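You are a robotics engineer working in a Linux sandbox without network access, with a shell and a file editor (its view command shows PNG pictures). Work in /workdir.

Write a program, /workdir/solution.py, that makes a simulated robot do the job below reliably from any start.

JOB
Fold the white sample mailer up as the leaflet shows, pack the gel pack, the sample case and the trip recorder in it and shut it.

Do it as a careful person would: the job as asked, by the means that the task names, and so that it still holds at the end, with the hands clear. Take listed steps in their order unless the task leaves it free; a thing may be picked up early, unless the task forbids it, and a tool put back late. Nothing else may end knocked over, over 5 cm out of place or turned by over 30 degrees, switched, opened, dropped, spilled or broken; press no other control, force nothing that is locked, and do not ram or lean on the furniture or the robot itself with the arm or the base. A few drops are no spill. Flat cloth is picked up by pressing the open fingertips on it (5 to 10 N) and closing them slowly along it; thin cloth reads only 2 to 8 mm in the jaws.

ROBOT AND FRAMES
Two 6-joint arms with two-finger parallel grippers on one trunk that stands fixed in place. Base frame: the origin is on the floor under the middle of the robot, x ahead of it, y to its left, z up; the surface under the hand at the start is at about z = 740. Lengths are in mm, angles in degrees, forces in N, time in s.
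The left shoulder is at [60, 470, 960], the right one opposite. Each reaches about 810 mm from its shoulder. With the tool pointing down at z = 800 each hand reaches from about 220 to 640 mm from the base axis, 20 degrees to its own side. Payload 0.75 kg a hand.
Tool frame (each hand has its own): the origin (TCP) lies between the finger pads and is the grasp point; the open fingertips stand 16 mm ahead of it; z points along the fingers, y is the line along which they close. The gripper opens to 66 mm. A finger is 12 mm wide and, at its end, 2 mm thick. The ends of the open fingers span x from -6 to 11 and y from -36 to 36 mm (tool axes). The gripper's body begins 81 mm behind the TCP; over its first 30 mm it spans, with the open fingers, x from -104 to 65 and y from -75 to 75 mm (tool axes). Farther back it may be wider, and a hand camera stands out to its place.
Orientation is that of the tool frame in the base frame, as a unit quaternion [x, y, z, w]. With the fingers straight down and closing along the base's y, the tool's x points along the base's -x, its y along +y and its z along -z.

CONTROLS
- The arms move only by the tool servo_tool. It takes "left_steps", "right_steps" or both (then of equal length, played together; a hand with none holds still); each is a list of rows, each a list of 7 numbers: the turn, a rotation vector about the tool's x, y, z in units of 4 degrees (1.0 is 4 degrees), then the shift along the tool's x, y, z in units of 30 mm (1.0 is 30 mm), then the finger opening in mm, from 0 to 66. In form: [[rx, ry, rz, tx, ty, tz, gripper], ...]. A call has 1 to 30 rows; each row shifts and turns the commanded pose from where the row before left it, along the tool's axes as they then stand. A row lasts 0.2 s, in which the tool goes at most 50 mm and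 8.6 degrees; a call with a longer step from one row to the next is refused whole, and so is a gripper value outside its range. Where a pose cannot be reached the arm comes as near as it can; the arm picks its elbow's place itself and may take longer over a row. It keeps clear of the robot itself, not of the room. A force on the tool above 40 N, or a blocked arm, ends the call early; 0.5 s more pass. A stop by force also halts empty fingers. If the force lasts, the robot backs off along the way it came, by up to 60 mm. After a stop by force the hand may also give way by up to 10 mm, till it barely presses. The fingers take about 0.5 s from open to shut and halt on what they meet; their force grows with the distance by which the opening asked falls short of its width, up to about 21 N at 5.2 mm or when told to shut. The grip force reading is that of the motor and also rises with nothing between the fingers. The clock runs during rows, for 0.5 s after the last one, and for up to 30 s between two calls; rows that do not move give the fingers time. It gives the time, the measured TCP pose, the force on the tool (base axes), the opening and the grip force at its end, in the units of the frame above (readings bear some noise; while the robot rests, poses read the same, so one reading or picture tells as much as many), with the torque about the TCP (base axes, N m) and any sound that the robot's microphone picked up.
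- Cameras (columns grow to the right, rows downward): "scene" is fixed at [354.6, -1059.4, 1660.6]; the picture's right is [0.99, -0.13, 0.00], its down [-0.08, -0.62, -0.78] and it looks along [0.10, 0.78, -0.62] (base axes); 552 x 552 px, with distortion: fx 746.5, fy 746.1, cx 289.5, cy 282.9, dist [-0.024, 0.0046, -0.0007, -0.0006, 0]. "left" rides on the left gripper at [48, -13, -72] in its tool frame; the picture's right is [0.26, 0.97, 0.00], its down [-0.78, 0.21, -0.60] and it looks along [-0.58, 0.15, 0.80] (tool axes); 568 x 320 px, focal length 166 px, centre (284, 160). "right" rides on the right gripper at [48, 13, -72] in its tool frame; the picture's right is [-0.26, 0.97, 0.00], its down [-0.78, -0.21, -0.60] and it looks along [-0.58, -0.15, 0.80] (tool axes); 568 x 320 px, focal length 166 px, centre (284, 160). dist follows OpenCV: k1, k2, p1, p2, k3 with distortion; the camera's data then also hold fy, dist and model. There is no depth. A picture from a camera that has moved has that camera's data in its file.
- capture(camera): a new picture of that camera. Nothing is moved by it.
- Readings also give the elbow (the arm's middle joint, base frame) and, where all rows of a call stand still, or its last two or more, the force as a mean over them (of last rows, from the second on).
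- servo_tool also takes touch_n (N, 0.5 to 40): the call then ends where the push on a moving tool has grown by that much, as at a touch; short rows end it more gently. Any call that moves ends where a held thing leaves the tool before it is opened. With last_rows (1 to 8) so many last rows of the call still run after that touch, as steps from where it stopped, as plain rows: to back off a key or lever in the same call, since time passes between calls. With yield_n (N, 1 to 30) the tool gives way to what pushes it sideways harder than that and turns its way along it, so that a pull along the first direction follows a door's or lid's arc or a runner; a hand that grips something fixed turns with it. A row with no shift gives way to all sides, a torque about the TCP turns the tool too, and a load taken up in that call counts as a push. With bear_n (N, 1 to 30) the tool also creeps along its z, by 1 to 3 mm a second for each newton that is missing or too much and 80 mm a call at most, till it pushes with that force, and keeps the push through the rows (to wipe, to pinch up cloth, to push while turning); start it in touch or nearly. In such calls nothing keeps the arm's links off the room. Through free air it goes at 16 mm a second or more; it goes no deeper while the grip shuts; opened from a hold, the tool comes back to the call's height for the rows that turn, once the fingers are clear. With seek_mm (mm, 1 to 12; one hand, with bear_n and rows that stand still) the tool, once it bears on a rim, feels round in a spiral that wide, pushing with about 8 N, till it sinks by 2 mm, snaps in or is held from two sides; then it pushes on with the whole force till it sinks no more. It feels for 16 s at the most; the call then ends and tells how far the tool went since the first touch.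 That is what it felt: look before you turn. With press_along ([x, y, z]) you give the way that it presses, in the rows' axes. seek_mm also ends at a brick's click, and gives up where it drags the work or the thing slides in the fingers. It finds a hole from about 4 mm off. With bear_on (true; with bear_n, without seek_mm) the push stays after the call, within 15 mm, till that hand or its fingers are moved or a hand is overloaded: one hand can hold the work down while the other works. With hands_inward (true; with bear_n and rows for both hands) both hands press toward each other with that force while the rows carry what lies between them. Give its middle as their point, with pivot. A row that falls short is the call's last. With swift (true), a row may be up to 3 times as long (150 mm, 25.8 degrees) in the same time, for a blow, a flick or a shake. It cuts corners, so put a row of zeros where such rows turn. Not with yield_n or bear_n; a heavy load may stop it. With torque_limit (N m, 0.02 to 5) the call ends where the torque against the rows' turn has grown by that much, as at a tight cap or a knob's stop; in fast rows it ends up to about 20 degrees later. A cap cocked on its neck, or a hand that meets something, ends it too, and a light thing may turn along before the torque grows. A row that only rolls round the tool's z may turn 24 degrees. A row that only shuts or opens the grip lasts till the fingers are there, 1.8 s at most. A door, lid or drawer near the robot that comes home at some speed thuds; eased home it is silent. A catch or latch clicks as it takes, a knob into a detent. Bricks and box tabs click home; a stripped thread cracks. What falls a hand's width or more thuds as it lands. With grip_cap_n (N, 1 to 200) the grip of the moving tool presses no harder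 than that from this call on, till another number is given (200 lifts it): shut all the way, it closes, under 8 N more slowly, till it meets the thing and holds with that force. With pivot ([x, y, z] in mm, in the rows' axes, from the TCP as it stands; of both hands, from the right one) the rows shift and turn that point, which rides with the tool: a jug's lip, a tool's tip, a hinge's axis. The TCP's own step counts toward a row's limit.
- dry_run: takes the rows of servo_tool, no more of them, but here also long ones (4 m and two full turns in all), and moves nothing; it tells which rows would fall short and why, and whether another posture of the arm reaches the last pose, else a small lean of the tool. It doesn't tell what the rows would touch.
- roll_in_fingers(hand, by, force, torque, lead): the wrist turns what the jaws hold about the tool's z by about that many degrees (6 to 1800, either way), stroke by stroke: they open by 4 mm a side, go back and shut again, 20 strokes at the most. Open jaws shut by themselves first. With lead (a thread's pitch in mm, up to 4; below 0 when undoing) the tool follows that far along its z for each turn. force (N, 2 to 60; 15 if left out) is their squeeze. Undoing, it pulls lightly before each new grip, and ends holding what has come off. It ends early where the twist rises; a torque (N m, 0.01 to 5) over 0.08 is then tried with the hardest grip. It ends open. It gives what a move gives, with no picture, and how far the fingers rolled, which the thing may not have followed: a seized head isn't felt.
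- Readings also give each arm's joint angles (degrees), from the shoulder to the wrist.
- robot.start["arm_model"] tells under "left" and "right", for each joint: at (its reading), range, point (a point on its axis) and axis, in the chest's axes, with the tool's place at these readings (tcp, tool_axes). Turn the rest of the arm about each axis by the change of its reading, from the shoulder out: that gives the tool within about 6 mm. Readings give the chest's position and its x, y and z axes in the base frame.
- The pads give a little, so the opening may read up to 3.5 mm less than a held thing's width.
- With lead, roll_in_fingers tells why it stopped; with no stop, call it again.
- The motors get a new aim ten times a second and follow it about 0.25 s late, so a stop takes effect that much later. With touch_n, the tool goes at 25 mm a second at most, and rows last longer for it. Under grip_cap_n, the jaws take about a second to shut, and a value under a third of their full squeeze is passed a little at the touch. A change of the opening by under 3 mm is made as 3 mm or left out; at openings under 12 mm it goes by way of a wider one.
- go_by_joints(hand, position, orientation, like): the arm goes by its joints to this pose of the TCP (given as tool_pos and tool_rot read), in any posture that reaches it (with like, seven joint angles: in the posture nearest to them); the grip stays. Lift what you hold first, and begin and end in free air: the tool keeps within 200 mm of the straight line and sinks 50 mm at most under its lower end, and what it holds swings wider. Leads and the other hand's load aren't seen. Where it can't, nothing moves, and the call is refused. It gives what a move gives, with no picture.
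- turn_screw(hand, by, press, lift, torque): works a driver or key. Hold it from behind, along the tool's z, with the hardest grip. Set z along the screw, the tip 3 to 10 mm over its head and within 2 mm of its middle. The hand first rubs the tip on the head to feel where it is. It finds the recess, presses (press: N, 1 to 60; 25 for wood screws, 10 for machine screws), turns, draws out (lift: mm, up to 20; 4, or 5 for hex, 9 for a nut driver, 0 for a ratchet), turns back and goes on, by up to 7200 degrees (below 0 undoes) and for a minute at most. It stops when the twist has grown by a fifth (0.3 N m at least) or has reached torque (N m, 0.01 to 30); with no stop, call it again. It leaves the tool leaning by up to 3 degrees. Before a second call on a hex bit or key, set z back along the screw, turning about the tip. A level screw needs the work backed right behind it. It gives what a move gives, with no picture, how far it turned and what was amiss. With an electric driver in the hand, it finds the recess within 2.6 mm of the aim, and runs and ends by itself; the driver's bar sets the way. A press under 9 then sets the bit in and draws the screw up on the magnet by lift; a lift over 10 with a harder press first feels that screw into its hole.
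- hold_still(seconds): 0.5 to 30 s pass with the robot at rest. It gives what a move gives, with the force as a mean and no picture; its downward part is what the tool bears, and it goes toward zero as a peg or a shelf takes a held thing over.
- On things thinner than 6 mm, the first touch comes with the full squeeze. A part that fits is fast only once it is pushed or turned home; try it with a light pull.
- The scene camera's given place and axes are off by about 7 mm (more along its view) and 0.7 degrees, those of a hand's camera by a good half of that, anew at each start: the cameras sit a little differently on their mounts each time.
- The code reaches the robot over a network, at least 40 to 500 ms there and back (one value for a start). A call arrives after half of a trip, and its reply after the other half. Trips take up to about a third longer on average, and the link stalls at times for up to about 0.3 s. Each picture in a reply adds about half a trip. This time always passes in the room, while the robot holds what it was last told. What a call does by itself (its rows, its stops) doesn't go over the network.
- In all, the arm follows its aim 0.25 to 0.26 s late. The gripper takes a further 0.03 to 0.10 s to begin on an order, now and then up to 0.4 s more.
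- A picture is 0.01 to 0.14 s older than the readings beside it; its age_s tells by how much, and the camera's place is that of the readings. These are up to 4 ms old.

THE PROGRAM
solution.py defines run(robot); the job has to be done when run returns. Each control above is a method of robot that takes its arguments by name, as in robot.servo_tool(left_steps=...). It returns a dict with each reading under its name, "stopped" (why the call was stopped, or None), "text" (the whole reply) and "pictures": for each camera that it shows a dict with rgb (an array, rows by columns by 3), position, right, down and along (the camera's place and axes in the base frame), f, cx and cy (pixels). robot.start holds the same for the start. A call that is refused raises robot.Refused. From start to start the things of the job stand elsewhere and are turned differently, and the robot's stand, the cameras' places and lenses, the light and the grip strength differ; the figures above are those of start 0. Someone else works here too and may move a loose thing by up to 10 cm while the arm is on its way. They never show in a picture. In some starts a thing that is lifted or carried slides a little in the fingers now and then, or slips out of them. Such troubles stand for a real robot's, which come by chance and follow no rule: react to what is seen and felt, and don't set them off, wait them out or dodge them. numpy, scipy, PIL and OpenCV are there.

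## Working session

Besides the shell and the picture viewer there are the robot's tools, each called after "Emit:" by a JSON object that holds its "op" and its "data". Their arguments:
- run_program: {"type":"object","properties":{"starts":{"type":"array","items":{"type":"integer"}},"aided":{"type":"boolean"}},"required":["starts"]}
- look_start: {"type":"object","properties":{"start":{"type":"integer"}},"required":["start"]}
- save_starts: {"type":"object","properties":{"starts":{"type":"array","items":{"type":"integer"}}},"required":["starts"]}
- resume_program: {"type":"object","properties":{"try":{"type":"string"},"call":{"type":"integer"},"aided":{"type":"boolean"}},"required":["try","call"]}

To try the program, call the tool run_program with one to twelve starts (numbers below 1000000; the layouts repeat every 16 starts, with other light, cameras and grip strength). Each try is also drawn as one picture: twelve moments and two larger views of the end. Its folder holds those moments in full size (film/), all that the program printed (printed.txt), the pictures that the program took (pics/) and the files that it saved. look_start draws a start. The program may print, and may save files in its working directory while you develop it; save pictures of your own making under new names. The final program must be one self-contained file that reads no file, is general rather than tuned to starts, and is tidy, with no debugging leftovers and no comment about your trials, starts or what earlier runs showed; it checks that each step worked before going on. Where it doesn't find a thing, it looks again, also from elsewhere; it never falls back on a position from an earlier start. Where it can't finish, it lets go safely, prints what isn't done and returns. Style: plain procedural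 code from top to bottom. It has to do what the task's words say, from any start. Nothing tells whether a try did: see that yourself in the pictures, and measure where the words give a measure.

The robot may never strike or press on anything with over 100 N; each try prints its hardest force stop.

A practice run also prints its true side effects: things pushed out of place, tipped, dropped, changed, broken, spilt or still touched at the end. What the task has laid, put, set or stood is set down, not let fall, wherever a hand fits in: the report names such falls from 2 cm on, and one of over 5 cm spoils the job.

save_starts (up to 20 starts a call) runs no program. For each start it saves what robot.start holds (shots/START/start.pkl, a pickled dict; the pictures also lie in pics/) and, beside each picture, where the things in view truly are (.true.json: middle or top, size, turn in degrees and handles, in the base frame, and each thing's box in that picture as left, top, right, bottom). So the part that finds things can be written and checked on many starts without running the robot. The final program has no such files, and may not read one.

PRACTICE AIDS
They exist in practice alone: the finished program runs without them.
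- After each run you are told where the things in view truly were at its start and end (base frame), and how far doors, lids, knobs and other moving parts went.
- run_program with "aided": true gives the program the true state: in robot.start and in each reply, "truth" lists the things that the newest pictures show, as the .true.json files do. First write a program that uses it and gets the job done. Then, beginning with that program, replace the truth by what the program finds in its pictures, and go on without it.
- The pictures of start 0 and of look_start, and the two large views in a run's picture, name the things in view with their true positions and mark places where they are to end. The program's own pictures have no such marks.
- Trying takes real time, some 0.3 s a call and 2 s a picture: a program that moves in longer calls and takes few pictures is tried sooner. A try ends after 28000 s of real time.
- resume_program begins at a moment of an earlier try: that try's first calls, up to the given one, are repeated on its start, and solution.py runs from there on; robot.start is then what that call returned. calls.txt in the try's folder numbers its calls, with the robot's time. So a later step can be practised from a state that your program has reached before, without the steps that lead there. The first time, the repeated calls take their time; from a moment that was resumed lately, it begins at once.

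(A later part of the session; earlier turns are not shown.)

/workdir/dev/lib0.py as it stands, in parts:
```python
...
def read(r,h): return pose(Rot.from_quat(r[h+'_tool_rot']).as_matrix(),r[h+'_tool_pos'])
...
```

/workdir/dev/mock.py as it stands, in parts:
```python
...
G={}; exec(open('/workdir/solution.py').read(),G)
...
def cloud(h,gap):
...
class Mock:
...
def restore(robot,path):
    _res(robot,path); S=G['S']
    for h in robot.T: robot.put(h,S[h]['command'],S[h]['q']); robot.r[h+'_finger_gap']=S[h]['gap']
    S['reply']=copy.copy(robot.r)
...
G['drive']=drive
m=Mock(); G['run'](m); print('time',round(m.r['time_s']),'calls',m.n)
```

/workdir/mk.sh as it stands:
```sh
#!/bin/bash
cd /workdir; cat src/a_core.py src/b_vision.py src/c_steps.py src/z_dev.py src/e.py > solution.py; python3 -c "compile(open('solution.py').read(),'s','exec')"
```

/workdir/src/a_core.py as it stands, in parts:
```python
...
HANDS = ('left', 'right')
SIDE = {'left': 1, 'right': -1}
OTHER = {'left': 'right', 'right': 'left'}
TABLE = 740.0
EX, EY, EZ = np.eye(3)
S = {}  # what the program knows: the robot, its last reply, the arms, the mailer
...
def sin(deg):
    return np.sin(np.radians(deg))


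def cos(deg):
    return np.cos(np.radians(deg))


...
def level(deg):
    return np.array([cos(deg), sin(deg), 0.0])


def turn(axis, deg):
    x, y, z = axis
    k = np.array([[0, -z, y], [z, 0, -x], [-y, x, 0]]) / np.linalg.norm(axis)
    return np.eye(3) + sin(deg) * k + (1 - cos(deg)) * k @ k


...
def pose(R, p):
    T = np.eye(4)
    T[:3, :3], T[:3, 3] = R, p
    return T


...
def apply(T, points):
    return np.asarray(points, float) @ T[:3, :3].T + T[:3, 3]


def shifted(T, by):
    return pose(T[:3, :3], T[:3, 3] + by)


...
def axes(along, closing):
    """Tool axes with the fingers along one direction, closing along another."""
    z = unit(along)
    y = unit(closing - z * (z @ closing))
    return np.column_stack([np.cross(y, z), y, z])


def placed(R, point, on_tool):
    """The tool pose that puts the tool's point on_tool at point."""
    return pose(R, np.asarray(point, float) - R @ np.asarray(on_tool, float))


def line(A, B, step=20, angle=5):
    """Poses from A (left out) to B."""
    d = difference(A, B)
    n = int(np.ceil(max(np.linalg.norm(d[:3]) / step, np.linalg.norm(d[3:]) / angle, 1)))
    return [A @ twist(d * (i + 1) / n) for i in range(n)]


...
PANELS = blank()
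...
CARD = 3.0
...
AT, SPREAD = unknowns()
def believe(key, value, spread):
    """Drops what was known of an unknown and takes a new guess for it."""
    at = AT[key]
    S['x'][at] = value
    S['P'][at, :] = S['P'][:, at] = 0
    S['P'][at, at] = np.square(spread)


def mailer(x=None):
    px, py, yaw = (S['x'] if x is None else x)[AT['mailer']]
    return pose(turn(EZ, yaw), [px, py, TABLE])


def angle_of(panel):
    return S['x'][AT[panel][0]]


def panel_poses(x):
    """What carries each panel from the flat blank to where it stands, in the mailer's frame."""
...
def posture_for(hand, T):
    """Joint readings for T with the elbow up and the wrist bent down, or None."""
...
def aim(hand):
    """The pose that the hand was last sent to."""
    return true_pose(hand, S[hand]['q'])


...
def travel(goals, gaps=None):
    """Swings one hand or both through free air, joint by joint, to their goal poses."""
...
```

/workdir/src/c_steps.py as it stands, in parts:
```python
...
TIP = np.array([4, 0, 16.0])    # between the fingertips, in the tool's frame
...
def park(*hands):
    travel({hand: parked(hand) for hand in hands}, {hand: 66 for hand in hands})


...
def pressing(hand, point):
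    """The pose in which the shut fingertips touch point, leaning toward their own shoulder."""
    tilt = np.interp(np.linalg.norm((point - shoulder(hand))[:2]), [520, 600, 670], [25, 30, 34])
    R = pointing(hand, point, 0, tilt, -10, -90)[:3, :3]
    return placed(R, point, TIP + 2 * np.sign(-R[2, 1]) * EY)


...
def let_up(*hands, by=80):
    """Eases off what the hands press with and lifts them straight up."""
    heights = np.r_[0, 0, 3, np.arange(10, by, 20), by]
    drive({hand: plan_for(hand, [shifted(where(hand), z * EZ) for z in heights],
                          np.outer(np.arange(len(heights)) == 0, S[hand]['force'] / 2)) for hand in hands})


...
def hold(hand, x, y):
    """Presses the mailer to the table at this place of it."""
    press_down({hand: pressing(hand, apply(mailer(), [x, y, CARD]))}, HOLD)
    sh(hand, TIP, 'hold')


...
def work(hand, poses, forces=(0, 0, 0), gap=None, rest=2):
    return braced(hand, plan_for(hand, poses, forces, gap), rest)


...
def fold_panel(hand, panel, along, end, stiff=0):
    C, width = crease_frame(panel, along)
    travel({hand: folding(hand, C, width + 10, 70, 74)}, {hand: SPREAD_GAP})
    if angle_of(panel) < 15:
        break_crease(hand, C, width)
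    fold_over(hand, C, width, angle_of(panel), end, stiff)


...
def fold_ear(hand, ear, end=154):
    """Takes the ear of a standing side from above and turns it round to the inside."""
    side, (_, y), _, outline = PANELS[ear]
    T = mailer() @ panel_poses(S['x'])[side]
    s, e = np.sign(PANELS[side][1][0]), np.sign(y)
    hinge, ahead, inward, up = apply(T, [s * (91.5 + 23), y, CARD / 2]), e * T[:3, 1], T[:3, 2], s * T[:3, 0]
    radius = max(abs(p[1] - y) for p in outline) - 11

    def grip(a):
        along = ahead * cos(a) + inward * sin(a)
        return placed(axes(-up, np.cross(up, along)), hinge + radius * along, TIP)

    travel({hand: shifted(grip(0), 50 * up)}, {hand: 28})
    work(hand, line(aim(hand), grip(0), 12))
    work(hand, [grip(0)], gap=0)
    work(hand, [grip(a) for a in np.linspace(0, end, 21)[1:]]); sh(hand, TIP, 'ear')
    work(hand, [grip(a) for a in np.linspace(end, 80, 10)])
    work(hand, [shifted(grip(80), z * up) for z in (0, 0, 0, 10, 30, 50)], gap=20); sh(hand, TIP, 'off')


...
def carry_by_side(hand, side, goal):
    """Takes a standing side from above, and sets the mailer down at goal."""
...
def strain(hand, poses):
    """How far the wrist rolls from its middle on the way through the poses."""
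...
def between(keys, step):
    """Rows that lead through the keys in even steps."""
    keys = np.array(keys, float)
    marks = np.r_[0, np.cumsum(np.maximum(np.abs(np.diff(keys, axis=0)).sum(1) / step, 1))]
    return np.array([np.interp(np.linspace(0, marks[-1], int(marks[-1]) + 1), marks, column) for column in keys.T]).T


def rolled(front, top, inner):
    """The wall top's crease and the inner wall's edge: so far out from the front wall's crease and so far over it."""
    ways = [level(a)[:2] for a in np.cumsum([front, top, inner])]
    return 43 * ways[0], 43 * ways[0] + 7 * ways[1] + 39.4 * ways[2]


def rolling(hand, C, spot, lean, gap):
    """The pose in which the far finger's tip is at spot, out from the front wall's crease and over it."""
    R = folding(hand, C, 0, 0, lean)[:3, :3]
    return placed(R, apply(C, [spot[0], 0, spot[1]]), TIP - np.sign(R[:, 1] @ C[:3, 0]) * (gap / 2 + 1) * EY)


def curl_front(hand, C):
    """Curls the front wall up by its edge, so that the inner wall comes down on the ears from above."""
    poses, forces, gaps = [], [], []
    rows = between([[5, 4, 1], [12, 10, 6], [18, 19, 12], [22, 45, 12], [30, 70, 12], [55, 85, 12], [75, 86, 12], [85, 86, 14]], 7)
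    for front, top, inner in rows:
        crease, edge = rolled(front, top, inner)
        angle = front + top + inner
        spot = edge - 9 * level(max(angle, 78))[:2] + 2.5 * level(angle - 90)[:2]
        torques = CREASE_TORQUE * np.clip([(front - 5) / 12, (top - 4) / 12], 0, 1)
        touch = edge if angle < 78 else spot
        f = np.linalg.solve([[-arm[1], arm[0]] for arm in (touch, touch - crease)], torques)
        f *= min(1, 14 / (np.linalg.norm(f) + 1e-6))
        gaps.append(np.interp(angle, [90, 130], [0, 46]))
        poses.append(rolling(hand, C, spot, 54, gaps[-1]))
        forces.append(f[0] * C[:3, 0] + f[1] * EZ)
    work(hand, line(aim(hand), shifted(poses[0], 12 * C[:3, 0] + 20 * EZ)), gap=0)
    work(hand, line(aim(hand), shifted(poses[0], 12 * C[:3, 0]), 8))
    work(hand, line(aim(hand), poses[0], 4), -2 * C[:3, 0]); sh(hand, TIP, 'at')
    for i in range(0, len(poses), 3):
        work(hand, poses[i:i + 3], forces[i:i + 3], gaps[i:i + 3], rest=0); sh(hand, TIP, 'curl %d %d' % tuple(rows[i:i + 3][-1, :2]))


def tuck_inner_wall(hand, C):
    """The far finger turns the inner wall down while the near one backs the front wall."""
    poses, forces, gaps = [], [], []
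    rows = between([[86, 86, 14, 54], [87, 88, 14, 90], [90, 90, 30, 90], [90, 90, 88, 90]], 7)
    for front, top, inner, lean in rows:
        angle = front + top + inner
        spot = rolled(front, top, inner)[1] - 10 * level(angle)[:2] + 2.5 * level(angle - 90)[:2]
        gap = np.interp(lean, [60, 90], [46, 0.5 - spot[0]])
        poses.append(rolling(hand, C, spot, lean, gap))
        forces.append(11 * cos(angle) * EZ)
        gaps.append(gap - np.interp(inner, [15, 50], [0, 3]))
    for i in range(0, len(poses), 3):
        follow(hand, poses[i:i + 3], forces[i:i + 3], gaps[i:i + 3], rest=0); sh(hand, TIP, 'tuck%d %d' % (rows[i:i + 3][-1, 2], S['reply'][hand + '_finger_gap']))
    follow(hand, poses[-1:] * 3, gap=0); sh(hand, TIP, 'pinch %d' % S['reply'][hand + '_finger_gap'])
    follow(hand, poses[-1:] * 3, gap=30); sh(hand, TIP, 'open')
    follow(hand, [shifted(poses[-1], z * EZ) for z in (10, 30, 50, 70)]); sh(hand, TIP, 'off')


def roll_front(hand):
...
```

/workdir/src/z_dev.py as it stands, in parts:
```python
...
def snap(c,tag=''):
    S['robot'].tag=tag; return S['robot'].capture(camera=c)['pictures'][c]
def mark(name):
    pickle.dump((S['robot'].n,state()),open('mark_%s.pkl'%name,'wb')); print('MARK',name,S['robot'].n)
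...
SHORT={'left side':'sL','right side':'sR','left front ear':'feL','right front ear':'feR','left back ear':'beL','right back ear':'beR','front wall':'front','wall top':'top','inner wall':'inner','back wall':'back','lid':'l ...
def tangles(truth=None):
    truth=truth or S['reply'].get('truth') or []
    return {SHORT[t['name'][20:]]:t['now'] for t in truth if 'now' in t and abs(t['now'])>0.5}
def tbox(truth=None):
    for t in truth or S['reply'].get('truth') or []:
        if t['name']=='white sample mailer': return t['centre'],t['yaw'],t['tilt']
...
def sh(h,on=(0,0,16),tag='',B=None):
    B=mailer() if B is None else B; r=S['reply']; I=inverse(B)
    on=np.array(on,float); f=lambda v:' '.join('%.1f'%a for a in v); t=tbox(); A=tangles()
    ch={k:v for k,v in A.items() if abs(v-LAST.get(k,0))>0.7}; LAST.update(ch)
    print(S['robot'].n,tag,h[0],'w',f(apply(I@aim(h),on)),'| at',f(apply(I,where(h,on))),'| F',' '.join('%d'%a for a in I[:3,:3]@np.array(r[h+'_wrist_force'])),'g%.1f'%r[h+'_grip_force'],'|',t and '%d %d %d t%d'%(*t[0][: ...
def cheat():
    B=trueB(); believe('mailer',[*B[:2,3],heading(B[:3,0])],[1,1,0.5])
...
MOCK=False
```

Emit:
{"op": "resume_program", "data": {"try": "014_start3", "call": 34, "aided": true}}

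```text
start 3: the program ran to its end; ended at 155 s after 30 calls; force stops 2, the hardest at 40 N; side effects: mailer is still touched; picture: runs/037_start3/film.png
truly, at the start (base frame, mm): white sample mailer middle [391.0, -35.0, 741.0], turned -17.0 degrees; gel pack middle [458.0, 293.0, 751.0], turned -65.0 degrees; white sample mailer inside top [391.0, -33.0, 743.0], turned -17.0 degrees; sample case middle [498.0, -301.0, 752.0], turned 46.0 degrees; trip recorder middle [362.0, -284.0, 749.0], turned -139.0 degrees; white sample mailer left back ear middle [305.0, 72.0, 741.0], turned to 0.0 degrees (shut 90.0, open 0.0); white sample mailer inner wall middle [354.0, -157.0, 741.0], turned to 0.0 degrees (shut 90.0, open 0.0); white sample mailer left lid wing middle [337.0, 142.0, 741.0], turned to 0.0 degrees (shut 90.0, open 0.0); white sample mailer wall top middle [361.0, -134.0, 741.0], turned to -0.0 degrees (shut 90.0, open 0.0); white sample mailer back wall middle [413.0, 40.0, 741.0], turned to -0.0 degrees (shut 90.0, open 0.0); white sample mailer front wall middle [368.0, -110.0, 741.0], turned to -0.0 degrees (shut 90.0, open 0.0); white sample mailer lid middle [434.0, 110.0, 741.0], turned to -0.0 degrees (shut 90.0, open 0.0); white sample mailer left side middle [282.0, -2.0, 741.0], turned to 0.0 degrees (shut 90.0, open 0.0); white sample mailer right front ear middle [476.0, -144.0, 741.0], turned to -0.0 degrees (shut 90.0, open 0.0); white sample mailer lid flap middle [454.0, 176.0, 741.0], turned to 0.0 degrees (shut 90.0, open 0.0); white sample mailer left front ear middle [259.0, -79.0, 741.0], turned to -0.0 degrees (shut 90.0, open 0.0)
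truly, at the end (base frame, mm): white sample mailer middle [390.0, -5.0, 741.0], turned -84.0 degrees; gel pack middle [458.0, 293.0, 751.0], turned -65.0 degrees; white sample mailer inside top [392.0, -5.0, 743.0], turned -84.0 degrees; sample case middle [498.0, -301.0, 752.0], turned 46.0 degrees; trip recorder middle [362.0, -284.0, 749.0], turned -139.0 degrees; white sample mailer left side middle [381.0, 88.0, 763.0], turned to 84.7 degrees (shut 90.0, open 0.0); white sample mailer right side middle [400.0, -98.0, 763.0], turned to 85.0 degrees (shut 90.0, open 0.0); white sample mailer front wall middle [312.0, -13.0, 742.0], turned to 0.1 degrees (shut 90.0, open 0.0); white sample mailer back wall middle [468.0, 3.0, 742.0], turned to 0.2 degrees (shut 90.0, open 0.0); white sample mailer left back ear middle [452.0, 109.0, 761.0], turned to -36.7 degrees (shut 90.0, open 0.0); white sample mailer left front ear middle [304.0, 96.0, 761.0], turned to -36.7 degrees (shut 90.0, open 0.0); white sample mailer right back ear middle [473.0, -106.0, 761.0], turned to -38.1 degrees (shut 90.0, open 0.0); white sample mailer right front ear middle [327.0, -122.0, 761.0], turned to -38.0 degrees (shut 90.0, open 0.0); white sample mailer wall top middle [287.0, -16.0, 742.0], turned to -0.0 degrees (shut 90.0, open 0.0); white sample mailer inner wall middle [263.0, -18.0, 742.0], turned to -0.0 degrees (shut 90.0, open 0.0); white sample mailer lid middle [541.0, 10.0, 742.0], turned to -0.1 degrees (shut 90.0, open 0.0)
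truly, parts that move: white sample mailer left back ear turns from 90 (shut) to 0 (open) degrees: 0 at the start, -76.6 to 0.3 on the way, -36.7 at the end; white sample mailer inner wall turns from 90 (shut) to 0 (open) degrees: 0 at the start, 0 to 0 on the way, -0 at the end; white sample mailer left lid wing turns from 90 (shut) to 0 (open) degrees: 0 at the start, 0 to 0.8 on the way, 0.8 at the end; white sample mailer wall top turns from 90 (shut) to 0 (open) degrees: -0 at the start, -0 to -0 on the way, -0 at the end; white sample mailer back wall turns from 90 (shut) to 0 (open) degrees: -0 at the start, -0 to 0.2 on the way, 0.2 at the end; white sample mailer front wall turns from 90 (shut) to 0 (open) degrees: -0 at the start, -0 to 0.4 on the way, 0.1 at the end; white sample mailer lid turns from 90 (shut) to 0 (open) degrees: -0 at the start, -0.2 to -0 on the way, -0.1 at the end; white sample mailer left side turns from 90 (shut) to 0 (open) degrees: 0 at the start, 0 to 160.5 on the way, 84.7 at the end
36 hold r w 33.5 1.0 3.9 | at 35.4 0.4 2.1 | F 5 -3 19 g19.6 | 387 -5 -85 t0 wR=1
   miss left [ 4.8  1.8  0.  -0.5  0.5 -0.1]
39 push l w 44.3 -2.8 -0.8 | at 41.9 -4.5 -0.6 | F 8 -1 -1 g2.6 | 387 -5 -85 t0 wL=1
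40 lift l w 40.4 -2.8 17.0 | at 36.5 -4.0 20.2 | F 10 1 -6 g4.5 | 387 -5 -85 t0 sL=29
43 push l w 41.0 -2.5 -0.3 | at 33.9 1.2 0.3 | F 0 -3 -4 g0.2 | 387 -5 -85 t0 sL=13
44 arc41 l w 26.7 0.0 21.2 | at 21.7 2.4 22.2 | F 1 -1 -11 g1.9 | 387 -5 -85 t0 sL=48
45 STOP stopped in row 16 (left hand): the force on the tool passed its limit at 40 N (the readings are from after the stop); the commanded pose is now the measured one
45 arc161 l w -30.9 1.0 21.2 | at -30.9 1.0 21.2 | F 3 2 3 g0.1 | 387 -6 -85 t0 sL=147 beL=-31 feL=-31
46 more6.4 l w -31.8 0.0 12.5 | at -32.2 0.5 17.4 | F 9 3 30 g0.0 | 387 -6 -85 t0 sL=152 beL=-44 feL=-44
47 more2.8 l w -31.8 0.0 12.5 | at -33.6 0.8 12.8 | F 2 -2 23 g0.0 | 387 -6 -85 t0 sL=160 beL=-77 feL=-77
48 off l w -115.8 4.0 90.5 | at -116.3 3.1 89.6 | F 0 0 -1 g0.2 | 387 -6 -85 t0 sL=85 beL=-37 feL=-37
52 hold l w -33.3 0.6 3.9 | at -33.3 -1.1 3.1 | F -7 -4 19 g19.3 | 388 -6 -85 t0 
   miss right [-0.4 -3.2  2.7  0.4  0.3  0.4]
55 push r w 41.9 -0.2 -1.4 | at 43.0 1.0 -0.8 | F 9 0 4 g3.1 | 389 -7 -85 t0 
56 lift r w 37.9 -0.2 16.3 | at 39.6 2.4 15.3 | F 10 1 -8 g5.1 | 389 -6 -84 t0 sR=22
59 push r w 39.1 -0.0 -0.4 | at 38.8 1.1 -0.4 | F 4 2 1 g1.6 | 389 -6 -84 t0 sR=10
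60 arc41 r w 26.7 -0.0 21.2 | at 26.5 1.5 20.6 | F 4 0 -8 g1.9 | 389 -6 -84 t0 sR=43
61 STOP stopped in row 16 (right hand): the force on the tool passed its limit at 40 N (the readings are from after the stop); the commanded pose is now the measured one
61 arc161 r w -26.1 -1.2 19.3 | at -26.1 -1.2 19.3 | F 0 -1 3 g0.1 | 390 -5 -84 t0 sR=146 beR=-27 feR=-27
62 more7.6 r w -31.8 0.0 12.5 | at -28.3 -1.4 15.0 | F 14 -7 32 g0.2 | 390 -5 -84 t0 sR=153 beR=-45 feR=-46
63 more2.5 r w -31.8 0.0 12.5 | at -30.1 -1.3 11.0 | F 9 -2 28 g0.0 | 390 -5 -84 t0 sR=161 beR=-79 feR=-79
64 off r w 115.8 4.0 90.5 | at 116.4 2.9 87.5 | F -1 3 -3 g0.2 | 390 -5 -84 t0 sR=85 beR=-38 feR=-38
MARK sides 64
```

```bash
cd /workdir; python3 - <<'E'
p='src/c_steps.py'; s=open(p).read()
s=s.replace("""    travel({hand: shifted(grip(0), 50 * up)}, {hand: 28})
    work(hand, line(aim(hand), grip(0), 12))
    work(hand, [grip(0)], gap=0)
    work(hand, [grip(a) for a in np.linspace(0, end, 21)[1:]]); sh(hand, TIP, 'ear')""","""    start = angle_of(ear)
    travel({hand: shifted(grip(start), 50 * up)}, {hand: 28})
    work(hand, line(aim(hand), grip(start), 12))
    work(hand, [grip(start)], gap=0)
    work(hand, [grip(a) for a in np.linspace(start, end, int((end - start) / 7.5) + 1)[1:]]); sh(hand, TIP, 'ear')""")
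open(p,'w').write(s)
E
cat > src/e.py <<'E'
LONG={v:k.replace('lid wing','wing').replace('lid flap','flap') for k,v in SHORT.items()}
def angs(**kw):
    for k,v in {**({} if MOCK else tangles()),**(kw if MOCK else {})}.items(): believe(LONG[k],v,2)
def main(robot):
    restore(robot,'/workdir/runs/037_start3/mark_sides.pkl')
    for e in ('left front ear','left back ear','right front ear','right back ear'): believe(e,-37,2)
    fold_ear('right','right front ear',165)
    fold_ear('right','right back ear',165)
    let_up('left'); park('left'); cheat()
    hold('right',35,0)
    fold_ear('left','left front ear',165)
    fold_ear('left','left back ear',165)
    let_up('right'); park(*HANDS); cheat(); mark('ears')
    for e in ('left front ear','left back ear','right front ear','right back ear'): believe(e,85,2)
    angs(); carry_by_side('right','right side',pose(turn(EZ,-90),[360,0,TABLE])); cheat()
    hold('right',30,155)
    fold_panel('left','left wing',160,168); angs(wL=90)
    let_up('right'); park('right'); cheat()
    hold('left',-25,155)
    fold_panel('right','right wing',160,168); angs(wR=90)
    let_up('left'); park('right'); cheat(); mark('wings')
    carry_by_side('left','left side',pose(np.eye(3),[420,-45,TABLE])); print(S['x'][AT['mailer']],tbox())
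    park('left'); cheat(); mark('B')
    hold('right',-10,125)
    fold_panel('left','flap',10,170); angs(flap=90)
    let_up('right'); park(*HANDS); cheat(); mark('flap')
E
./mk.sh; python3 dev/mock.py 3
```

```text
EXC Trouble('the right hand does not reach [ 312. -142.  828.]') [('main', 1116), ('fold_ear', 940), ('travel', 375)]
time 0 calls 0
```

```bash
cd /workdir; python3 - <<'E'
p='src/c_steps.py'; s=open(p).read()
old=s[s.index("    def grip(a):"):s.index("    travel({hand: shifted(grip(start)")]
new='''    def either(a, sign):
        along = ahead * cos(a) + inward * sin(a)
        return placed(axes(-up, sign * np.cross(up, along)), hinge + radius * along, TIP)

    def grip(a):
        return either(a, way)

    start = angle_of(ear)
    way = min((1, -1), key=lambda sign: strain(hand, [either(a, sign) for a in np.linspace(start, end, 12)]))
    print('way', way, [strain(hand, [either(a, sign) for a in np.linspace(start, end, 12)]) for sign in (1, -1)])
'''
s=s.replace(old,new)
open(p,'w').write(s)
E
./mk.sh; python3 dev/mock.py 3
```

```text
way 1 [999, 999]
EXC Trouble('the right hand does not reach [ 312. -142.  828.]') [('main', 1121), ('fold_ear', 945), ('travel', 375)]
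time 0 calls 0
```

```bash
cd /workdir; cat > /tmp/t.py <<'E'
import sys; sys.argv=['x','3']
src=open('/workdir/dev/mock.py').read().replace("m=Mock(); G['run'](m); print('time',round(m.r['time_s']),'calls',m.n)","")
exec(src); m=Mock(); globals().update({k:v for k,v in G.items() if not k.startswith('__')})
G['restore'](m,'/workdir/runs/037_start3/mark_sides.pkl')
print(S['x'][AT['mailer']],angle_of('right side'))
for hand,ear in (('right','right front ear'),('right','right back ear'),('left','left front ear'),('left','left back ear')):
    side, (_, y), _, outline = PANELS[ear]
    T = mailer() @ panel_poses(S['x'])[side]
    s, e = np.sign(PANELS[side][1][0]), np.sign(y)
    hinge, ahead, inward, up = apply(T, [s * (91.5 + 23), y, CARD / 2]), e * T[:3, 1], T[:3, 2], s * T[:3, 0]
    radius = max(abs(p[1] - y) for p in outline) - 11
    for sign in(1,-1):
        o=[]
        for a in (-37,0,80,165):
            along = ahead * cos(a) + inward * sin(a)
            q=posture_for(hand,placed(axes(-up, sign * np.cross(up, along)), hinge + radius * along, TIP))
            o.append(None if q is None else round(q[5]))
        print(ear,sign,o)
E
python3 /tmp/t.py
```

```text
[390.   -5.2 -84.2] 85.0
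right front ear 1 [None, -138, -56, 21]
right front ear -1 [1, 41, 123, -159]
right back ear 1 [64, 29, -45, -131]
right back ear -1 [-115, -150, 134, 49]
left front ear 1 [-155, -114, -36, 41]
left front ear -1 [25, 65, 144, -138]
left back ear 1 [82, 47, -27, -111]
left back ear -1 [-97, -132, 152, 69]
```

```bash
cd /workdir; sed -i "s/believe(e,-37,2)/believe(e,-28,2)/" src/e.py; sed -i "/print('way', way/d" src/c_steps.py; ./mk.sh; python3 dev/mock.py 3
```

```text
   !! call 69 braced hands 3 low 48 leaflet 449 platform 26
   !! call 70 braced hands 5 low 48 leaflet 449 platform 72
   !! call 71 braced hands 10 low 48 leaflet 429 platform 72
   !! call 75 braced hands 11 low 48 leaflet 555 platform 107
   !! call 76 braced hands 11 low 48 leaflet 481 platform 107
   !! call 77 braced hands 15 low 48 leaflet 481 platform 127
   !! call 78 let_up hands 11 low 48 leaflet 459 platform 127
   !! call 79 travel hands 7 low 131 leaflet 459 platform 85
   !! call 86 braced hands 1 low 48 leaflet 435 platform 26
   !! call 87 braced hands 3 low 48 leaflet 435 platform 64
   !! call 88 braced hands 7 low 48 leaflet 435 platform 64
   !! call 89 travel hands 17 low 48 leaflet 497 platform 65
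   !! call 92 braced hands 9 low 48 leaflet 533 platform 90
   !! call 93 braced hands 9 low 48 leaflet 473 platform 90
   !! call 94 braced hands 10 low 48 leaflet 473 platform 133
   !! call 95 let_up hands 9 low 48 leaflet 450 platform 133
   !! call 96 travel hands 11 low 132 leaflet 450 platform 85
MARK ears 96
MARK wings 129
[420. -45.  -0.] ([391.0, -35.0, 741.0], -17.0, 0)
MARK B 136
   !! call 142 braced hands 21 low 36 leaflet 505 platform 150
   !! call 143 braced hands 21 low 36 leaflet 500 platform 150
   !! call 147 braced hands 22 low 34 leaflet 514 platform 150
   !! call 148 braced hands 22 low 34 leaflet 514 platform 150
MARK flap 150
time 263 calls 86
```

```bash
cd /workdir; python3 - <<'E'
p='src/e.py'; s=open(p).read()
s=s.replace("""    fold_ear('right','right front ear',165)
    fold_ear('right','right back ear',165)
    let_up('left'); park('left'); cheat()
    hold('right',35,0)
    fold_ear('left','left front ear',165)
    fold_ear('left','left back ear',165)
    let_up('right'); park""","""    for hand,ear,y in (('right','right front ear',50),('right','right back ear',-50),('left','left front ear',50),('left','left back ear',-50)):
        if hand=='left' and y>0: let_up('left'); park('left'); cheat()
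        else: let_up(OTHER[hand])
        hold(OTHER[hand],30*SIDE[hand],y)
        fold_ear(hand,ear,165)
    let_up('right'); park""")
open(p,'w').write(s)
E
./mk.sh; python3 dev/mock.py 3
```

```text
   !! call 72 braced hands 10 low 44 leaflet 473 platform 26
   !! call 73 braced hands 10 low 44 leaflet 473 platform 72
   !! call 76 travel hands 1 low 120 leaflet 429 platform 72
   !! call 77 press_down hands 4 low 50 leaflet 388 platform 72
   !! call 78 travel hands 24 low 50 leaflet 529 platform 73
   !! call 81 braced hands 12 low 50 leaflet 555 platform 82
   !! call 82 braced hands 12 low 50 leaflet 481 platform 82
   !! call 83 braced hands 22 low 50 leaflet 481 platform 82
   !! call 92 braced hands 3 low 44 leaflet 478 platform 26
   !! call 93 braced hands 2 low 44 leaflet 478 platform 64
   !! call 95 let_up hands 20 low 44 leaflet 478 platform 64
   !! call 96 travel hands 1 low 121 leaflet 434 platform 64
   !! call 97 press_down hands 3 low 51 leaflet 392 platform 64
   !! call 98 travel hands 16 low 51 leaflet 497 platform 65
   !! call 101 braced hands 12 low 51 leaflet 533 platform 88
   !! call 102 braced hands 12 low 51 leaflet 473 platform 88
MARK ears 105
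MARK wings 138
[420. -45.  -0.] ([391.0, -35.0, 741.0], -17.0, 0)
MARK B 145
   !! call 151 braced hands 21 low 36 leaflet 505 platform 150
   !! call 152 braced hands 21 low 36 leaflet 500 platform 150
   !! call 156 braced hands 22 low 34 leaflet 514 platform 150
   !! call 157 braced hands 22 low 34 leaflet 514 platform 150
MARK flap 159
time 285 calls 95
```

```bash
cd /workdir; cat > dev/env.py <<'E'
import sys; sys.argv=['x','3']
src=open('/workdir/dev/mock.py').read().replace("m=Mock(); G['run'](m); print('time',round(m.r['time_s']),'calls',m.n)","")
exec(src); m=Mock(); globals().update({k:v for k,v in G.items() if not k.startswith('__')})
def pts(h,T,gap): return apply(T,np.vstack(cloud(h,gap)))
E
cat > /tmp/t.py <<'E'
exec(open('/workdir/dev/env.py').read())
G['restore'](m,'/workdir/runs/037_start3/mark_sides.pkl')
for hand,ear in (('right','right front ear'),('right','right back ear'),('left','left front ear'),('left','left back ear')):
    side, (_, y), _, outline = PANELS[ear]
    T = mailer() @ panel_poses(S['x'])[side]
    s, e = np.sign(PANELS[side][1][0]), np.sign(y)
    hinge, ahead, inward, up = apply(T, [s * (91.5 + 23), y, CARD / 2]), e * T[:3, 1], T[:3, 2], s * T[:3, 0]
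    radius = max(abs(p[1] - y) for p in outline) - 11
    P=[]
    for a in np.linspace(-28,165,14):
        along = ahead * cos(a) + inward * sin(a)
        for z in (0,50): P.append(pts(hand,shifted(placed(axes(-up, np.cross(up, along)), hinge + radius * along, TIP),z*up),28))
    K=cKDTree(np.vstack(P)); o=OTHER[hand]
    print(ear,[((x,y),int(K.query(pts(o,pressing(o,apply(mailer(),[-s*x,y,3])),0))[0].min())) for x,y in ((45,0),(70,-130),(70,130),(70,180),(30,-130),(30,160))])
E
python3 /tmp/t.py
```

```text
right front ear [((45, 0), 8), ((70, -130), 16), ((70, 130), 54), ((70, 180), 76), ((30, -130), 7), ((30, 160), 51)]
right back ear [((45, 0), 13), ((70, -130), 51), ((70, 130), 15), ((70, 180), 25), ((30, -130), 23), ((30, 160), 11)]
left front ear [((45, 0), 6), ((70, -130), 16), ((70, 130), 52), ((70, 180), 72), ((30, -130), 10), ((30, 160), 49)]
left back ear [((45, 0), 14), ((70, -130), 56), ((70, 130), 15), ((70, 180), 26), ((30, -130), 30), ((30, 160), 10)]
```

```bash
cd /workdir; python3 - <<'E'
p='src/e.py'; s=open(p).read()
old=s[s.index("    for hand,ear,y in"):s.index("    let_up('right'); park(*HANDS); cheat(); mark('ears')")]
s=s.replace(old,"""    let_up('left')
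    for hand,ear,y in (('right','right front ear',130),('right','right back ear',-125),('left','left front ear',130),('left','left back ear',-125)):
        park(hand); cheat()
        hold(OTHER[hand],-60*-SIDE[hand],y)
        fold_ear(hand,ear,165); let_up(OTHER[hand])
""").replace("    let_up('right'); park(*HANDS); cheat(); mark('ears')","    park(*HANDS); cheat(); mark('ears')")
open(p,'w').write(s)
E
./mk.sh; python3 dev/mock.py 3
```

```text
   !! call 80 press_down hands 279 low 51 leaflet 319 platform 7
   !! call 81 travel hands 168 low 51 leaflet 529 platform 7
   !! call 82 braced hands 161 low 51 leaflet 551 platform 7
   !! call 83 braced hands 161 low 51 leaflet 551 platform 7
   !! call 84 braced hands 40 low 51 leaflet 555 platform 7
   !! call 85 braced hands 40 low 51 leaflet 481 platform 7
   !! call 86 braced hands 85 low 51 leaflet 481 platform 7
   !! call 87 let_up hands 80 low 51 leaflet 459 platform 7
EXC Trouble('the right hand does not reach [274. -83. 766.]') [('main', 1123), ('hold', 812), ('press_down', 757), ('plan_for', 356)]
time 124 calls 36
```

```bash
cd /workdir; sed -i "s/ear',-125)/ear',-80)/g; s/-60\*-SIDE/72*SIDE/" src/e.py; ./mk.sh; python3 dev/mock.py 3
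```

```text
   !! call 101 pitch 10
   !! call 103 pitch 11
   !! call 104 pitch 11
   !! call 105 pitch 11
   !! call 106 pitch 11
   !! call 107 pitch 11
   !! call 108 pitch 10
MARK ears 109
MARK wings 142
[420. -45.  -0.] ([391.0, -35.0, 741.0], -17.0, 0)
MARK B 149
   !! call 155 braced hands 21 low 36 leaflet 505 platform 150
   !! call 156 braced hands 21 low 36 leaflet 500 platform 150
   !! call 160 braced hands 22 low 34 leaflet 514 platform 150
   !! call 161 braced hands 22 low 34 leaflet 514 platform 150
MARK flap 163
time 299 calls 99
```

Emit:
{"op": "resume_program", "data": {"try": "037_start3", "call": 64, "aided": true}}

```text
start 3: the program ran to its end; ended at 470 s after 101 calls; force stops 2, the hardest at 40 N; side effects: none; picture: runs/038_start3/film.png
truly, at the start (base frame, mm): white sample mailer middle [391.0, -35.0, 741.0], turned -17.0 degrees; gel pack middle [458.0, 293.0, 751.0], turned -65.0 degrees; white sample mailer inside top [391.0, -33.0, 743.0], turned -17.0 degrees; sample case middle [498.0, -301.0, 752.0], turned 46.0 degrees; trip recorder middle [362.0, -284.0, 749.0], turned -139.0 degrees; white sample mailer left back ear middle [305.0, 72.0, 741.0], turned to 0.0 degrees (shut 90.0, open 0.0); white sample mailer inner wall middle [354.0, -157.0, 741.0], turned to 0.0 degrees (shut 90.0, open 0.0); white sample mailer left lid wing middle [337.0, 142.0, 741.0], turned to 0.0 degrees (shut 90.0, open 0.0); white sample mailer wall top middle [361.0, -134.0, 741.0], turned to -0.0 degrees (shut 90.0, open 0.0); white sample mailer back wall middle [413.0, 40.0, 741.0], turned to -0.0 degrees (shut 90.0, open 0.0); white sample mailer front wall middle [368.0, -110.0, 741.0], turned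 to -0.0 degrees (shut 90.0, open 0.0); white sample mailer lid middle [434.0, 110.0, 741.0], turned to -0.0 degrees (shut 90.0, open 0.0); white sample mailer left side middle [282.0, -2.0, 741.0], turned to 0.0 degrees (shut 90.0, open 0.0); white sample mailer right front ear middle [476.0, -144.0, 741.0], turned to -0.0 degrees (shut 90.0, open 0.0); white sample mailer lid flap middle [454.0, 176.0, 741.0], turned to 0.0 degrees (shut 90.0, open 0.0); white sample mailer left front ear middle [259.0, -79.0, 741.0], turned to -0.0 degrees (shut 90.0, open 0.0)
truly, at the end (base frame, mm): white sample mailer middle [424.0, -48.0, 742.0], turned 0.0 degrees; gel pack middle [458.0, 293.0, 751.0], turned -65.0 degrees; white sample mailer inside top [424.0, -47.0, 743.0], turned 0.0 degrees; sample case middle [498.0, -301.0, 752.0], turned 46.0 degrees; trip recorder middle [362.0, -284.0, 749.0], turned -139.0 degrees; white sample mailer inner wall middle [424.0, -176.0, 742.0], turned to -0.0 degrees (shut 90.0, open 0.0); white sample mailer lid flap middle [423.0, 154.0, 759.0], turned to 91.2 degrees (shut 90.0, open 0.0); white sample mailer wall top middle [424.0, -152.0, 742.0], turned to 0.5 degrees (shut 90.0, open 0.0); white sample mailer left front ear middle [357.0, -106.0, 765.0], turned to 80.2 degrees (shut 90.0, open 0.0); white sample mailer left lid wing middle [337.0, 105.0, 757.0], turned to 92.0 degrees (shut 90.0, open 0.0); white sample mailer front wall middle [424.0, -127.0, 742.0], turned to 0.6 degrees (shut 90.0, open 0.0); white sample mailer lid middle [423.0, 103.0, 741.0], turned to 0.1 degrees (shut 90.0, open 0.0); white sample mailer right front ear middle [490.0, -107.0, 765.0], turned to 78.9 degrees (shut 90.0, open 0.0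); white sample mailer left side middle [330.0, -49.0, 763.0], turned to 84.5 degrees (shut 90.0, open 0.0); white sample mailer right lid wing middle [510.0, 105.0, 757.0], turned to 91.7 degrees (shut 90.0, open 0.0); white sample mailer left back ear middle [354.0, 9.0, 765.0], turned to 80.6 degrees (shut 90.0, open 0.0)
truly, parts that move: white sample mailer left back ear turns from 90 (shut) to 0 (open) degrees: 0 at the start, -76.6 to 157.3 on the way, 80.6 at the end; white sample mailer inner wall turns from 90 (shut) to 0 (open) degrees: 0 at the start, 0 to 0 on the way, -0 at the end; white sample mailer left lid wing turns from 90 (shut) to 0 (open) degrees: 0 at the start, 0 to 172 on the way, 92 at the end; white sample mailer wall top turns from 90 (shut) to 0 (open) degrees: -0 at the start, -0 to 0.6 on the way, 0.5 at the end; white sample mailer back wall turns from 90 (shut) to 0 (open) degrees: -0 at the start, -1.7 to 0.2 on the way, -0.1 at the end; white sample mailer front wall turns from 90 (shut) to 0 (open) degrees: -0 at the start, -0.1 to 0.8 on the way, 0.6 at the end; white sample mailer lid turns from 90 (shut) to 0 (open) degrees: -0 at the start, -0.2 to 1.2 on the way, 0.1 at the end; white sample mailer left side turns from 90 (shut) to 0 (open) degrees: 0 at the start, 0 to 160.5 on the way, 84.5 at the end
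0.0 16.5 | at 93.7 9.6 15.1 | F 1 -1 0 g24.7 | 390 -2 -87 t0 
113 carried r w 90.8 -25.2 16.5 | at 91.7 -21.5 14.8 | F 1 0 0 g25.4 | 364 -1 -90 t0 
116 hold r w 28.6 156.0 4.1 | at 28.8 156.2 2.5 | F 1 -3 18 g19.1 | 363 -1 -90 t0 
   miss left [ 0.3  1.3  4.2 -0.3  0.8 -0.1]
119 push l w 34.8 -0.5 -0.2 | at 32.6 -0.3 0.1 | F 13 2 4 g4.6 | 363 -2 -90 t0 
120 lift l w 31.6 -0.4 14.3 | at 31.0 -0.5 10.0 | F 10 -2 -9 g6.2 | 363 -2 -90 t0 wL=16
121 lift l w 30.5 -0.4 19.1 | at 17.1 -0.4 30.0 | F 6 -5 0 g2.8 | 363 -2 -90 t0 wL=58
124 push l w 31.5 -0.2 0.4 | at 15.0 9.8 0.7 | F 3 3 1 g0.3 | 362 0 -90 t0 wL=31
125 arc40 l w 20.8 0.0 16.0 | at 9.8 9.3 9.7 | F 1 0 -13 g2.7 | 362 0 -90 t0 wL=51
126 arc168 l w -25.3 0.0 6.9 | at -25.6 2.6 5.9 | F 15 18 18 g0.0 | 364 1 -91 t0 wL=172
127 off l w -111.3 164.0 90.5 | at -111.0 163.4 83.3 | F 0 0 -3 g0.1 | 364 2 -91 t0 wL=92
131 hold l w -23.6 156.0 4.1 | at -23.5 156.6 3.9 | F 0 1 22 g19.0 | 364 2 -91 t0 
134 push r w 35.4 0.9 -0.9 | at 34.0 1.4 -0.5 | F 9 4 5 g5.6 | 364 2 -91 t0 
135 lift r w 32.1 0.9 13.6 | at 32.4 1.5 9.0 | F 8 9 -8 g7.1 | 364 2 -91 t0 wR=16
136 lift r w 31.0 0.9 18.8 | at 17.7 1.7 30.0 | F 4 8 -1 g1.8 | 364 2 -91 t0 wR=61
139 push r w 30.7 -0.4 -0.3 | at 9.4 -12.9 1.1 | F -3 3 0 g0.5 | 364 2 -91 t0 wR=39
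140 arc40 r w 20.8 -0.0 16.0 | at 9.4 -9.4 10.4 | F 1 0 -13 g2.1 | 364 2 -91 t0 wR=56
141 arc168 r w -25.3 -0.0 6.9 | at -27.0 -5.5 5.6 | F 13 -17 19 g0.0 | 364 1 -91 t0 wR=172
142 off r w 111.3 164.0 90.5 | at 111.8 164.2 83.6 | F -2 2 -3 g0.1 | 364 1 -91 t0 wR=92
MARK wings 144
   miss left [ 0.9 -2.7  3.9  0.6  0.2 -0.1]
148 grip l w -92.8 10.0 16.4 | at -93.3 11.0 15.8 | F 1 2 0 g25.4 | 365 1 -91 t0 
149 carried l w 36.0 -37.0 16.4 | at 38.2 -33.6 15.6 | F 12 4 0 g24.8 | 424 -47 0 t0 
[423.6 -47.2  -0. ] ([424.0, -47.0, 742.0], 0.0, 0)
MARK B 151
   miss right [-1.8 -4.7  3.2  0.9 -0.2 -0.2]
153 hold r w -9.3 126.5 4.1 | at -8.5 125.5 1.8 | F -3 -4 18 g19.5 | 424 -47 0 t0 
156 push l w 33.3 -0.3 -0.4 | at 32.9 -1.8 -0.3 | F 11 -1 3 g5.2 | 424 -47 0 t0 
157 lift l w 30.2 -0.3 13.5 | at 29.6 -2.1 13.6 | F 13 0 -7 g6.9 | 424 -48 0 t0 flap=24
160 push l w 30.7 -0.6 -0.1 | at 29.9 -2.1 0.4 | F 7 -1 1 g1.9 | 424 -48 0 t0 flap=9
161 arc41 l w 19.7 0.0 15.3 | at 17.2 -3.1 17.9 | F 5 0 -7 g1.5 | 424 -48 0 t0 flap=48
162 arc170 l w -24.3 0.0 5.8 | at -25.1 0.7 5.1 | F 8 10 17 g0.1 | 424 -48 0 t0 flap=172
163 off l w 14.0 227.0 90.5 | at 12.6 225.6 87.8 | F -2 0 -1 g0.0 | 424 -48 0 t0 flap=91
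MARK flap 165
```

```bash
cd /workdir; python3 - <<'E'
p='src/c_steps.py'; s=open(p).read()
old=s[s.index("def curl_front("):s.index("    work(hand, line(aim(hand), shifted(poses[0], 12 * C[:3, 0] + 20 * EZ)), gap=0)")]
new='''def curl_front(hand, C):
    """Raises the front wall against the sides and lays the inner wall over the ears."""
    poses, forces, gaps = [], [], []
    rows = between([[5, 4, 1], [20, 7, 3], [88, 7, 3], [90, 14, 12], [90, 88, 10]], 7)
    for front, top, inner in rows:
        edge, angle = rolled(front, top, inner)[1], front + top + inner
        spot = edge - np.interp(angle, [10, 60], [9, 12]) * level(angle)[:2] + 2.5 * level(angle - 90)[:2]
        push = np.interp(front + top, [9, 27, 95, 104], [0, 3.3, 3.3, 8])
        gaps.append(np.interp(angle, [100, 150], [0, 44]))
        poses.append(rolling(hand, C, spot, 54, gaps[-1]))
        forces.append(push * (cos(angle) * EZ - sin(angle) * C[:3, 0]))
'''
s=s.replace(old,new)
s=s.replace("""    for i in range(0, len(poses), 3):
        work(hand, poses[i:i + 3], forces[i:i + 3], gaps[i:i + 3], rest=0); sh(hand, TIP, 'curl %d %d' % tuple(rows[i:i + 3][-1, :2]))""","""    for i in range(0, len(poses), 4):
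        work(hand, poses[i:i + 4], forces[i:i + 4], gaps[i:i + 4], rest=0); sh(hand, TIP, 'curl %d %d' % tuple(rows[i:i + 4][-1, :2]))""")
s=s.replace("[[86, 86, 14, 54], [87, 88, 14, 90], [90, 90, 30, 90], [90, 90, 88, 90]]","[[90, 88, 10, 54], [90, 90, 10, 90], [90, 90, 88, 90]]")
s=s.replace("spot = rolled(front, top, inner)[1] - 10 * level(angle)","spot = rolled(front, top, inner)[1] - 12 * level(angle)")
s=s.replace("gap = np.interp(lean, [60, 90], [46, 0.5 - spot[0]])","gap = np.interp(lean, [60, 90], [44, 1 - spot[0]])")
open(p,'w').write(s)
E
cat > src/e.py <<'E'
LONG={v:k.replace('lid wing','wing').replace('lid flap','flap') for k,v in SHORT.items()}
def angs(**kw):
    for k,v in {**({} if MOCK else tangles()),**(kw if MOCK else {})}.items(): believe(LONG[k],v,2)
def main(robot):
    restore(robot,'/workdir/runs/038_start3/mark_flap.pkl')
    roll_front('right')
    park(*HANDS); cheat(); mark('rolled')
    snap('scene')
E
./mk.sh; python3 dev/mock.py 3
```

```text
MARK front 172
MARK curled 183
MARK rolled 193
time 49 calls 28
```

Emit:
{"op": "resume_program", "data": {"try": "038_start3", "call": 165, "aided": true}}

```text
start 3: the program ran to its end; ended at 521 s after 29 calls; force stops 0; side effects: none; picture: runs/039_start3/film.png
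truly, at the start (base frame, mm): white sample mailer middle [391.0, -35.0, 741.0], turned -17.0 degrees; gel pack middle [458.0, 293.0, 751.0], turned -65.0 degrees; white sample mailer inside top [391.0, -33.0, 743.0], turned -17.0 degrees; sample case middle [498.0, -301.0, 752.0], turned 46.0 degrees; trip recorder middle [362.0, -284.0, 749.0], turned -139.0 degrees; white sample mailer left back ear middle [305.0, 72.0, 741.0], turned to 0.0 degrees (shut 90.0, open 0.0); white sample mailer inner wall middle [354.0, -157.0, 741.0], turned to 0.0 degrees (shut 90.0, open 0.0); white sample mailer left lid wing middle [337.0, 142.0, 741.0], turned to 0.0 degrees (shut 90.0, open 0.0); white sample mailer wall top middle [361.0, -134.0, 741.0], turned to -0.0 degrees (shut 90.0, open 0.0); white sample mailer back wall middle [413.0, 40.0, 741.0], turned to -0.0 degrees (shut 90.0, open 0.0); white sample mailer front wall middle [368.0, -110.0, 741.0], turned to -0.0 degrees (shut 90.0, open 0.0); white sample mailer lid middle [434.0, 110.0, 741.0], turned to -0.0 degrees (shut 90.0, open 0.0); white sample mailer left side middle [282.0, -2.0, 741.0], turned to 0.0 degrees (shut 90.0, open 0.0); white sample mailer right front ear middle [476.0, -144.0, 741.0], turned to -0.0 degrees (shut 90.0, open 0.0); white sample mailer lid flap middle [454.0, 176.0, 741.0], turned to 0.0 degrees (shut 90.0, open 0.0); white sample mailer left front ear middle [259.0, -79.0, 741.0], turned to -0.0 degrees (shut 90.0, open 0.0)
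truly, at the end (base frame, mm): white sample mailer middle [422.0, -50.0, 742.0], turned 0.0 degrees; gel pack middle [458.0, 293.0, 751.0], turned -65.0 degrees; white sample mailer inside top [422.0, -49.0, 743.0], turned 0.0 degrees; sample case middle [498.0, -301.0, 752.0], turned 46.0 degrees; trip recorder middle [362.0, -284.0, 749.0], turned -139.0 degrees; white sample mailer inner wall middle [421.0, -178.0, 748.0], turned to 0.7 degrees (shut 90.0, open 0.0); white sample mailer lid flap middle [423.0, 152.0, 759.0], turned to 91.1 degrees (shut 90.0, open 0.0); white sample mailer wall top middle [422.0, -153.0, 745.0], turned to 1.1 degrees (shut 90.0, open 0.0); white sample mailer left front ear middle [355.0, -108.0, 765.0], turned to 80.2 degrees (shut 90.0, open 0.0); white sample mailer front wall middle [422.0, -129.0, 743.0], turned to 4.7 degrees (shut 90.0, open 0.0); white sample mailer lid middle [423.0, 101.0, 742.0], turned to 0.3 degrees (shut 90.0, open 0.0); white sample mailer right front ear middle [489.0, -109.0, 765.0], turned to 78.9 degrees (shut 90.0, open 0.0); white sample mailer left side middle [328.0, -50.0, 763.0], turned to 84.4 degrees (shut 90.0, open 0.0); white sample mailer right lid wing middle [509.0, 103.0, 757.0], turned to 91.6 degrees (shut 90.0, open 0.0); white sample mailer left back ear middle [353.0, 7.0, 765.0], turned to 80.6 degrees (shut 90.0, open 0.0); white sample mailer back wall middle [422.0, 28.0, 742.0], turned to -0.1 degrees (shut 90.0, open 0.0)
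truly, parts that move: white sample mailer left back ear turns from 90 (shut) to 0 (open) degrees: 0 at the start, -36.7 to 157.3 on the way, 80.6 at the end; white sample mailer inner wall turns from 90 (shut) to 0 (open) degrees: 0 at the start, -0.7 to 13.3 on the way, 0.7 at the end; white sample mailer left lid wing turns from 90 (shut) to 0 (open) degrees: 0 at the start, 0 to 172 on the way, 92 at the end; white sample mailer wall top turns from 90 (shut) to 0 (open) degrees: -0 at the start, -0.9 to 14.8 on the way, 1.1 at the end; white sample mailer back wall turns from 90 (shut) to 0 (open) degrees: -0 at the start, -1.7 to 0.2 on the way, -0.1 at the end; white sample mailer front wall turns from 90 (shut) to 0 (open) degrees: -0 at the start, -0.1 to 23.1 on the way, 4.7 at the end; white sample mailer lid turns from 90 (shut) to 0 (open) degrees: -0 at the start, -0.1 to 1.2 on the way, 0.3 at the end; white sample mailer left side turns from 90 (shut) to 0 (open) degrees: 0 at the start, 0 to 85.3 on the way, 84.4 at the end
   miss left [-2.4  2.   4.  -0.5 -0.3 -0.1]
167 hold l w 0.8 28.5 4.0 | at 2.4 29.5 3.4 | F -1 4 20 g19.7 | 423 -48 0 t0 beR=84 beL=81 sR=85 sL=84 feR=79 feL=80 wR=92
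170 push r w 90.1 1.3 -1.0 | at 89.7 2.3 -0.7 | F 6 0 1 g2.5 | 423 -48 0 t0 
171 lift r w 72.2 1.3 51.0 | at 70.2 2.3 50.8 | F 5 1 -4 g2.3 | 423 -48 0 t0 inner=13 top=15 front=23
MARK front 172
175 at r w -0.0 -137.5 8.6 | at 4.8 -147.7 5.7 | F -3 -8 0 g19.6 | 424 -48 0 t0 inner=-1 top=-1 front=5
176 curl 21 7 r w -0.0 -130.0 32.5 | at -2.8 -122.2 34.2 | F 0 0 -7 g19.9 | 424 -48 0 t0 inner=1 top=1 front=8
177 curl 49 7 r w -0.0 -105.8 61.4 | at -3.6 -98.4 61.1 | F 0 0 -7 g20.0 | 424 -48 0 t0 
178 curl 77 7 r w -0.0 -71.7 77.0 | at -4.7 -63.2 77.3 | F -7 -4 2 g20.2 | 424 -48 0 t0 
179 curl 89 13 r w -0.0 -51.9 72.7 | at -12.7 -38.2 70.7 | F -7 -5 3 g0.0 | 424 -49 0 t0 
180 curl 90 40 r w -0.0 -47.8 57.5 | at -10.4 -40.5 50.9 | F -5 -3 5 g0.2 | 424 -49 0 t0 
181 curl 90 67 r w -0.0 -42.4 41.7 | at -5.3 -42.9 30.9 | F -7 -5 4 g0.2 | 424 -49 0 t0 
182 curl 90 88 r w -0.0 -40.7 29.9 | at -2.2 -46.7 17.8 | F -5 -3 4 g0.0 | 424 -49 0 t0 
MARK curled 183
184 tuck10 41 r w 0.0 -42.4 34.7 | at -6.4 -47.5 18.6 | F -8 -7 1 g0.1 | 422 -50 0 t0 front=5 flap=91
185 tuck10 35 r w -0.0 -41.1 41.7 | at -4.6 -45.8 25.9 | F -8 -9 2 g0.1 | 422 -50 0 t0 
186 tuck29 33 r w -0.0 -42.1 33.0 | at -4.2 -47.3 18.4 | F 0 0 3 g0.1 | 422 -50 0 t0 
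187 tuck51 23 r w -0.0 -45.1 24.5 | at -3.4 -49.1 13.2 | F 2 2 2 g0.2 | 422 -50 0 t0 
188 tuck73 15 r w -0.0 -49.5 18.9 | at -1.6 -52.2 9.1 | F 10 8 -5 g0.0 | 422 -50 0 t0 
189 tuck88 8 r w -0.0 -52.9 17.2 | at -1.3 -54.5 9.8 | F 11 11 -6 g0.0 | 422 -50 0 t0 
190 pinch 0 r w -0.0 -52.9 17.2 | at -0.5 -54.0 10.1 | F 8 9 -4 g19.3 | 422 -50 0 t0 
191 open r w -0.0 -52.9 17.2 | at -0.5 -54.0 10.4 | F 3 2 -4 g0.1 | 422 -50 0 t0 
192 off r w -0.0 -52.9 87.2 | at -0.8 -54.2 81.5 | F 0 1 -2 g0.0 | 422 -50 0 t0 wL=92
MARK rolled 193
```

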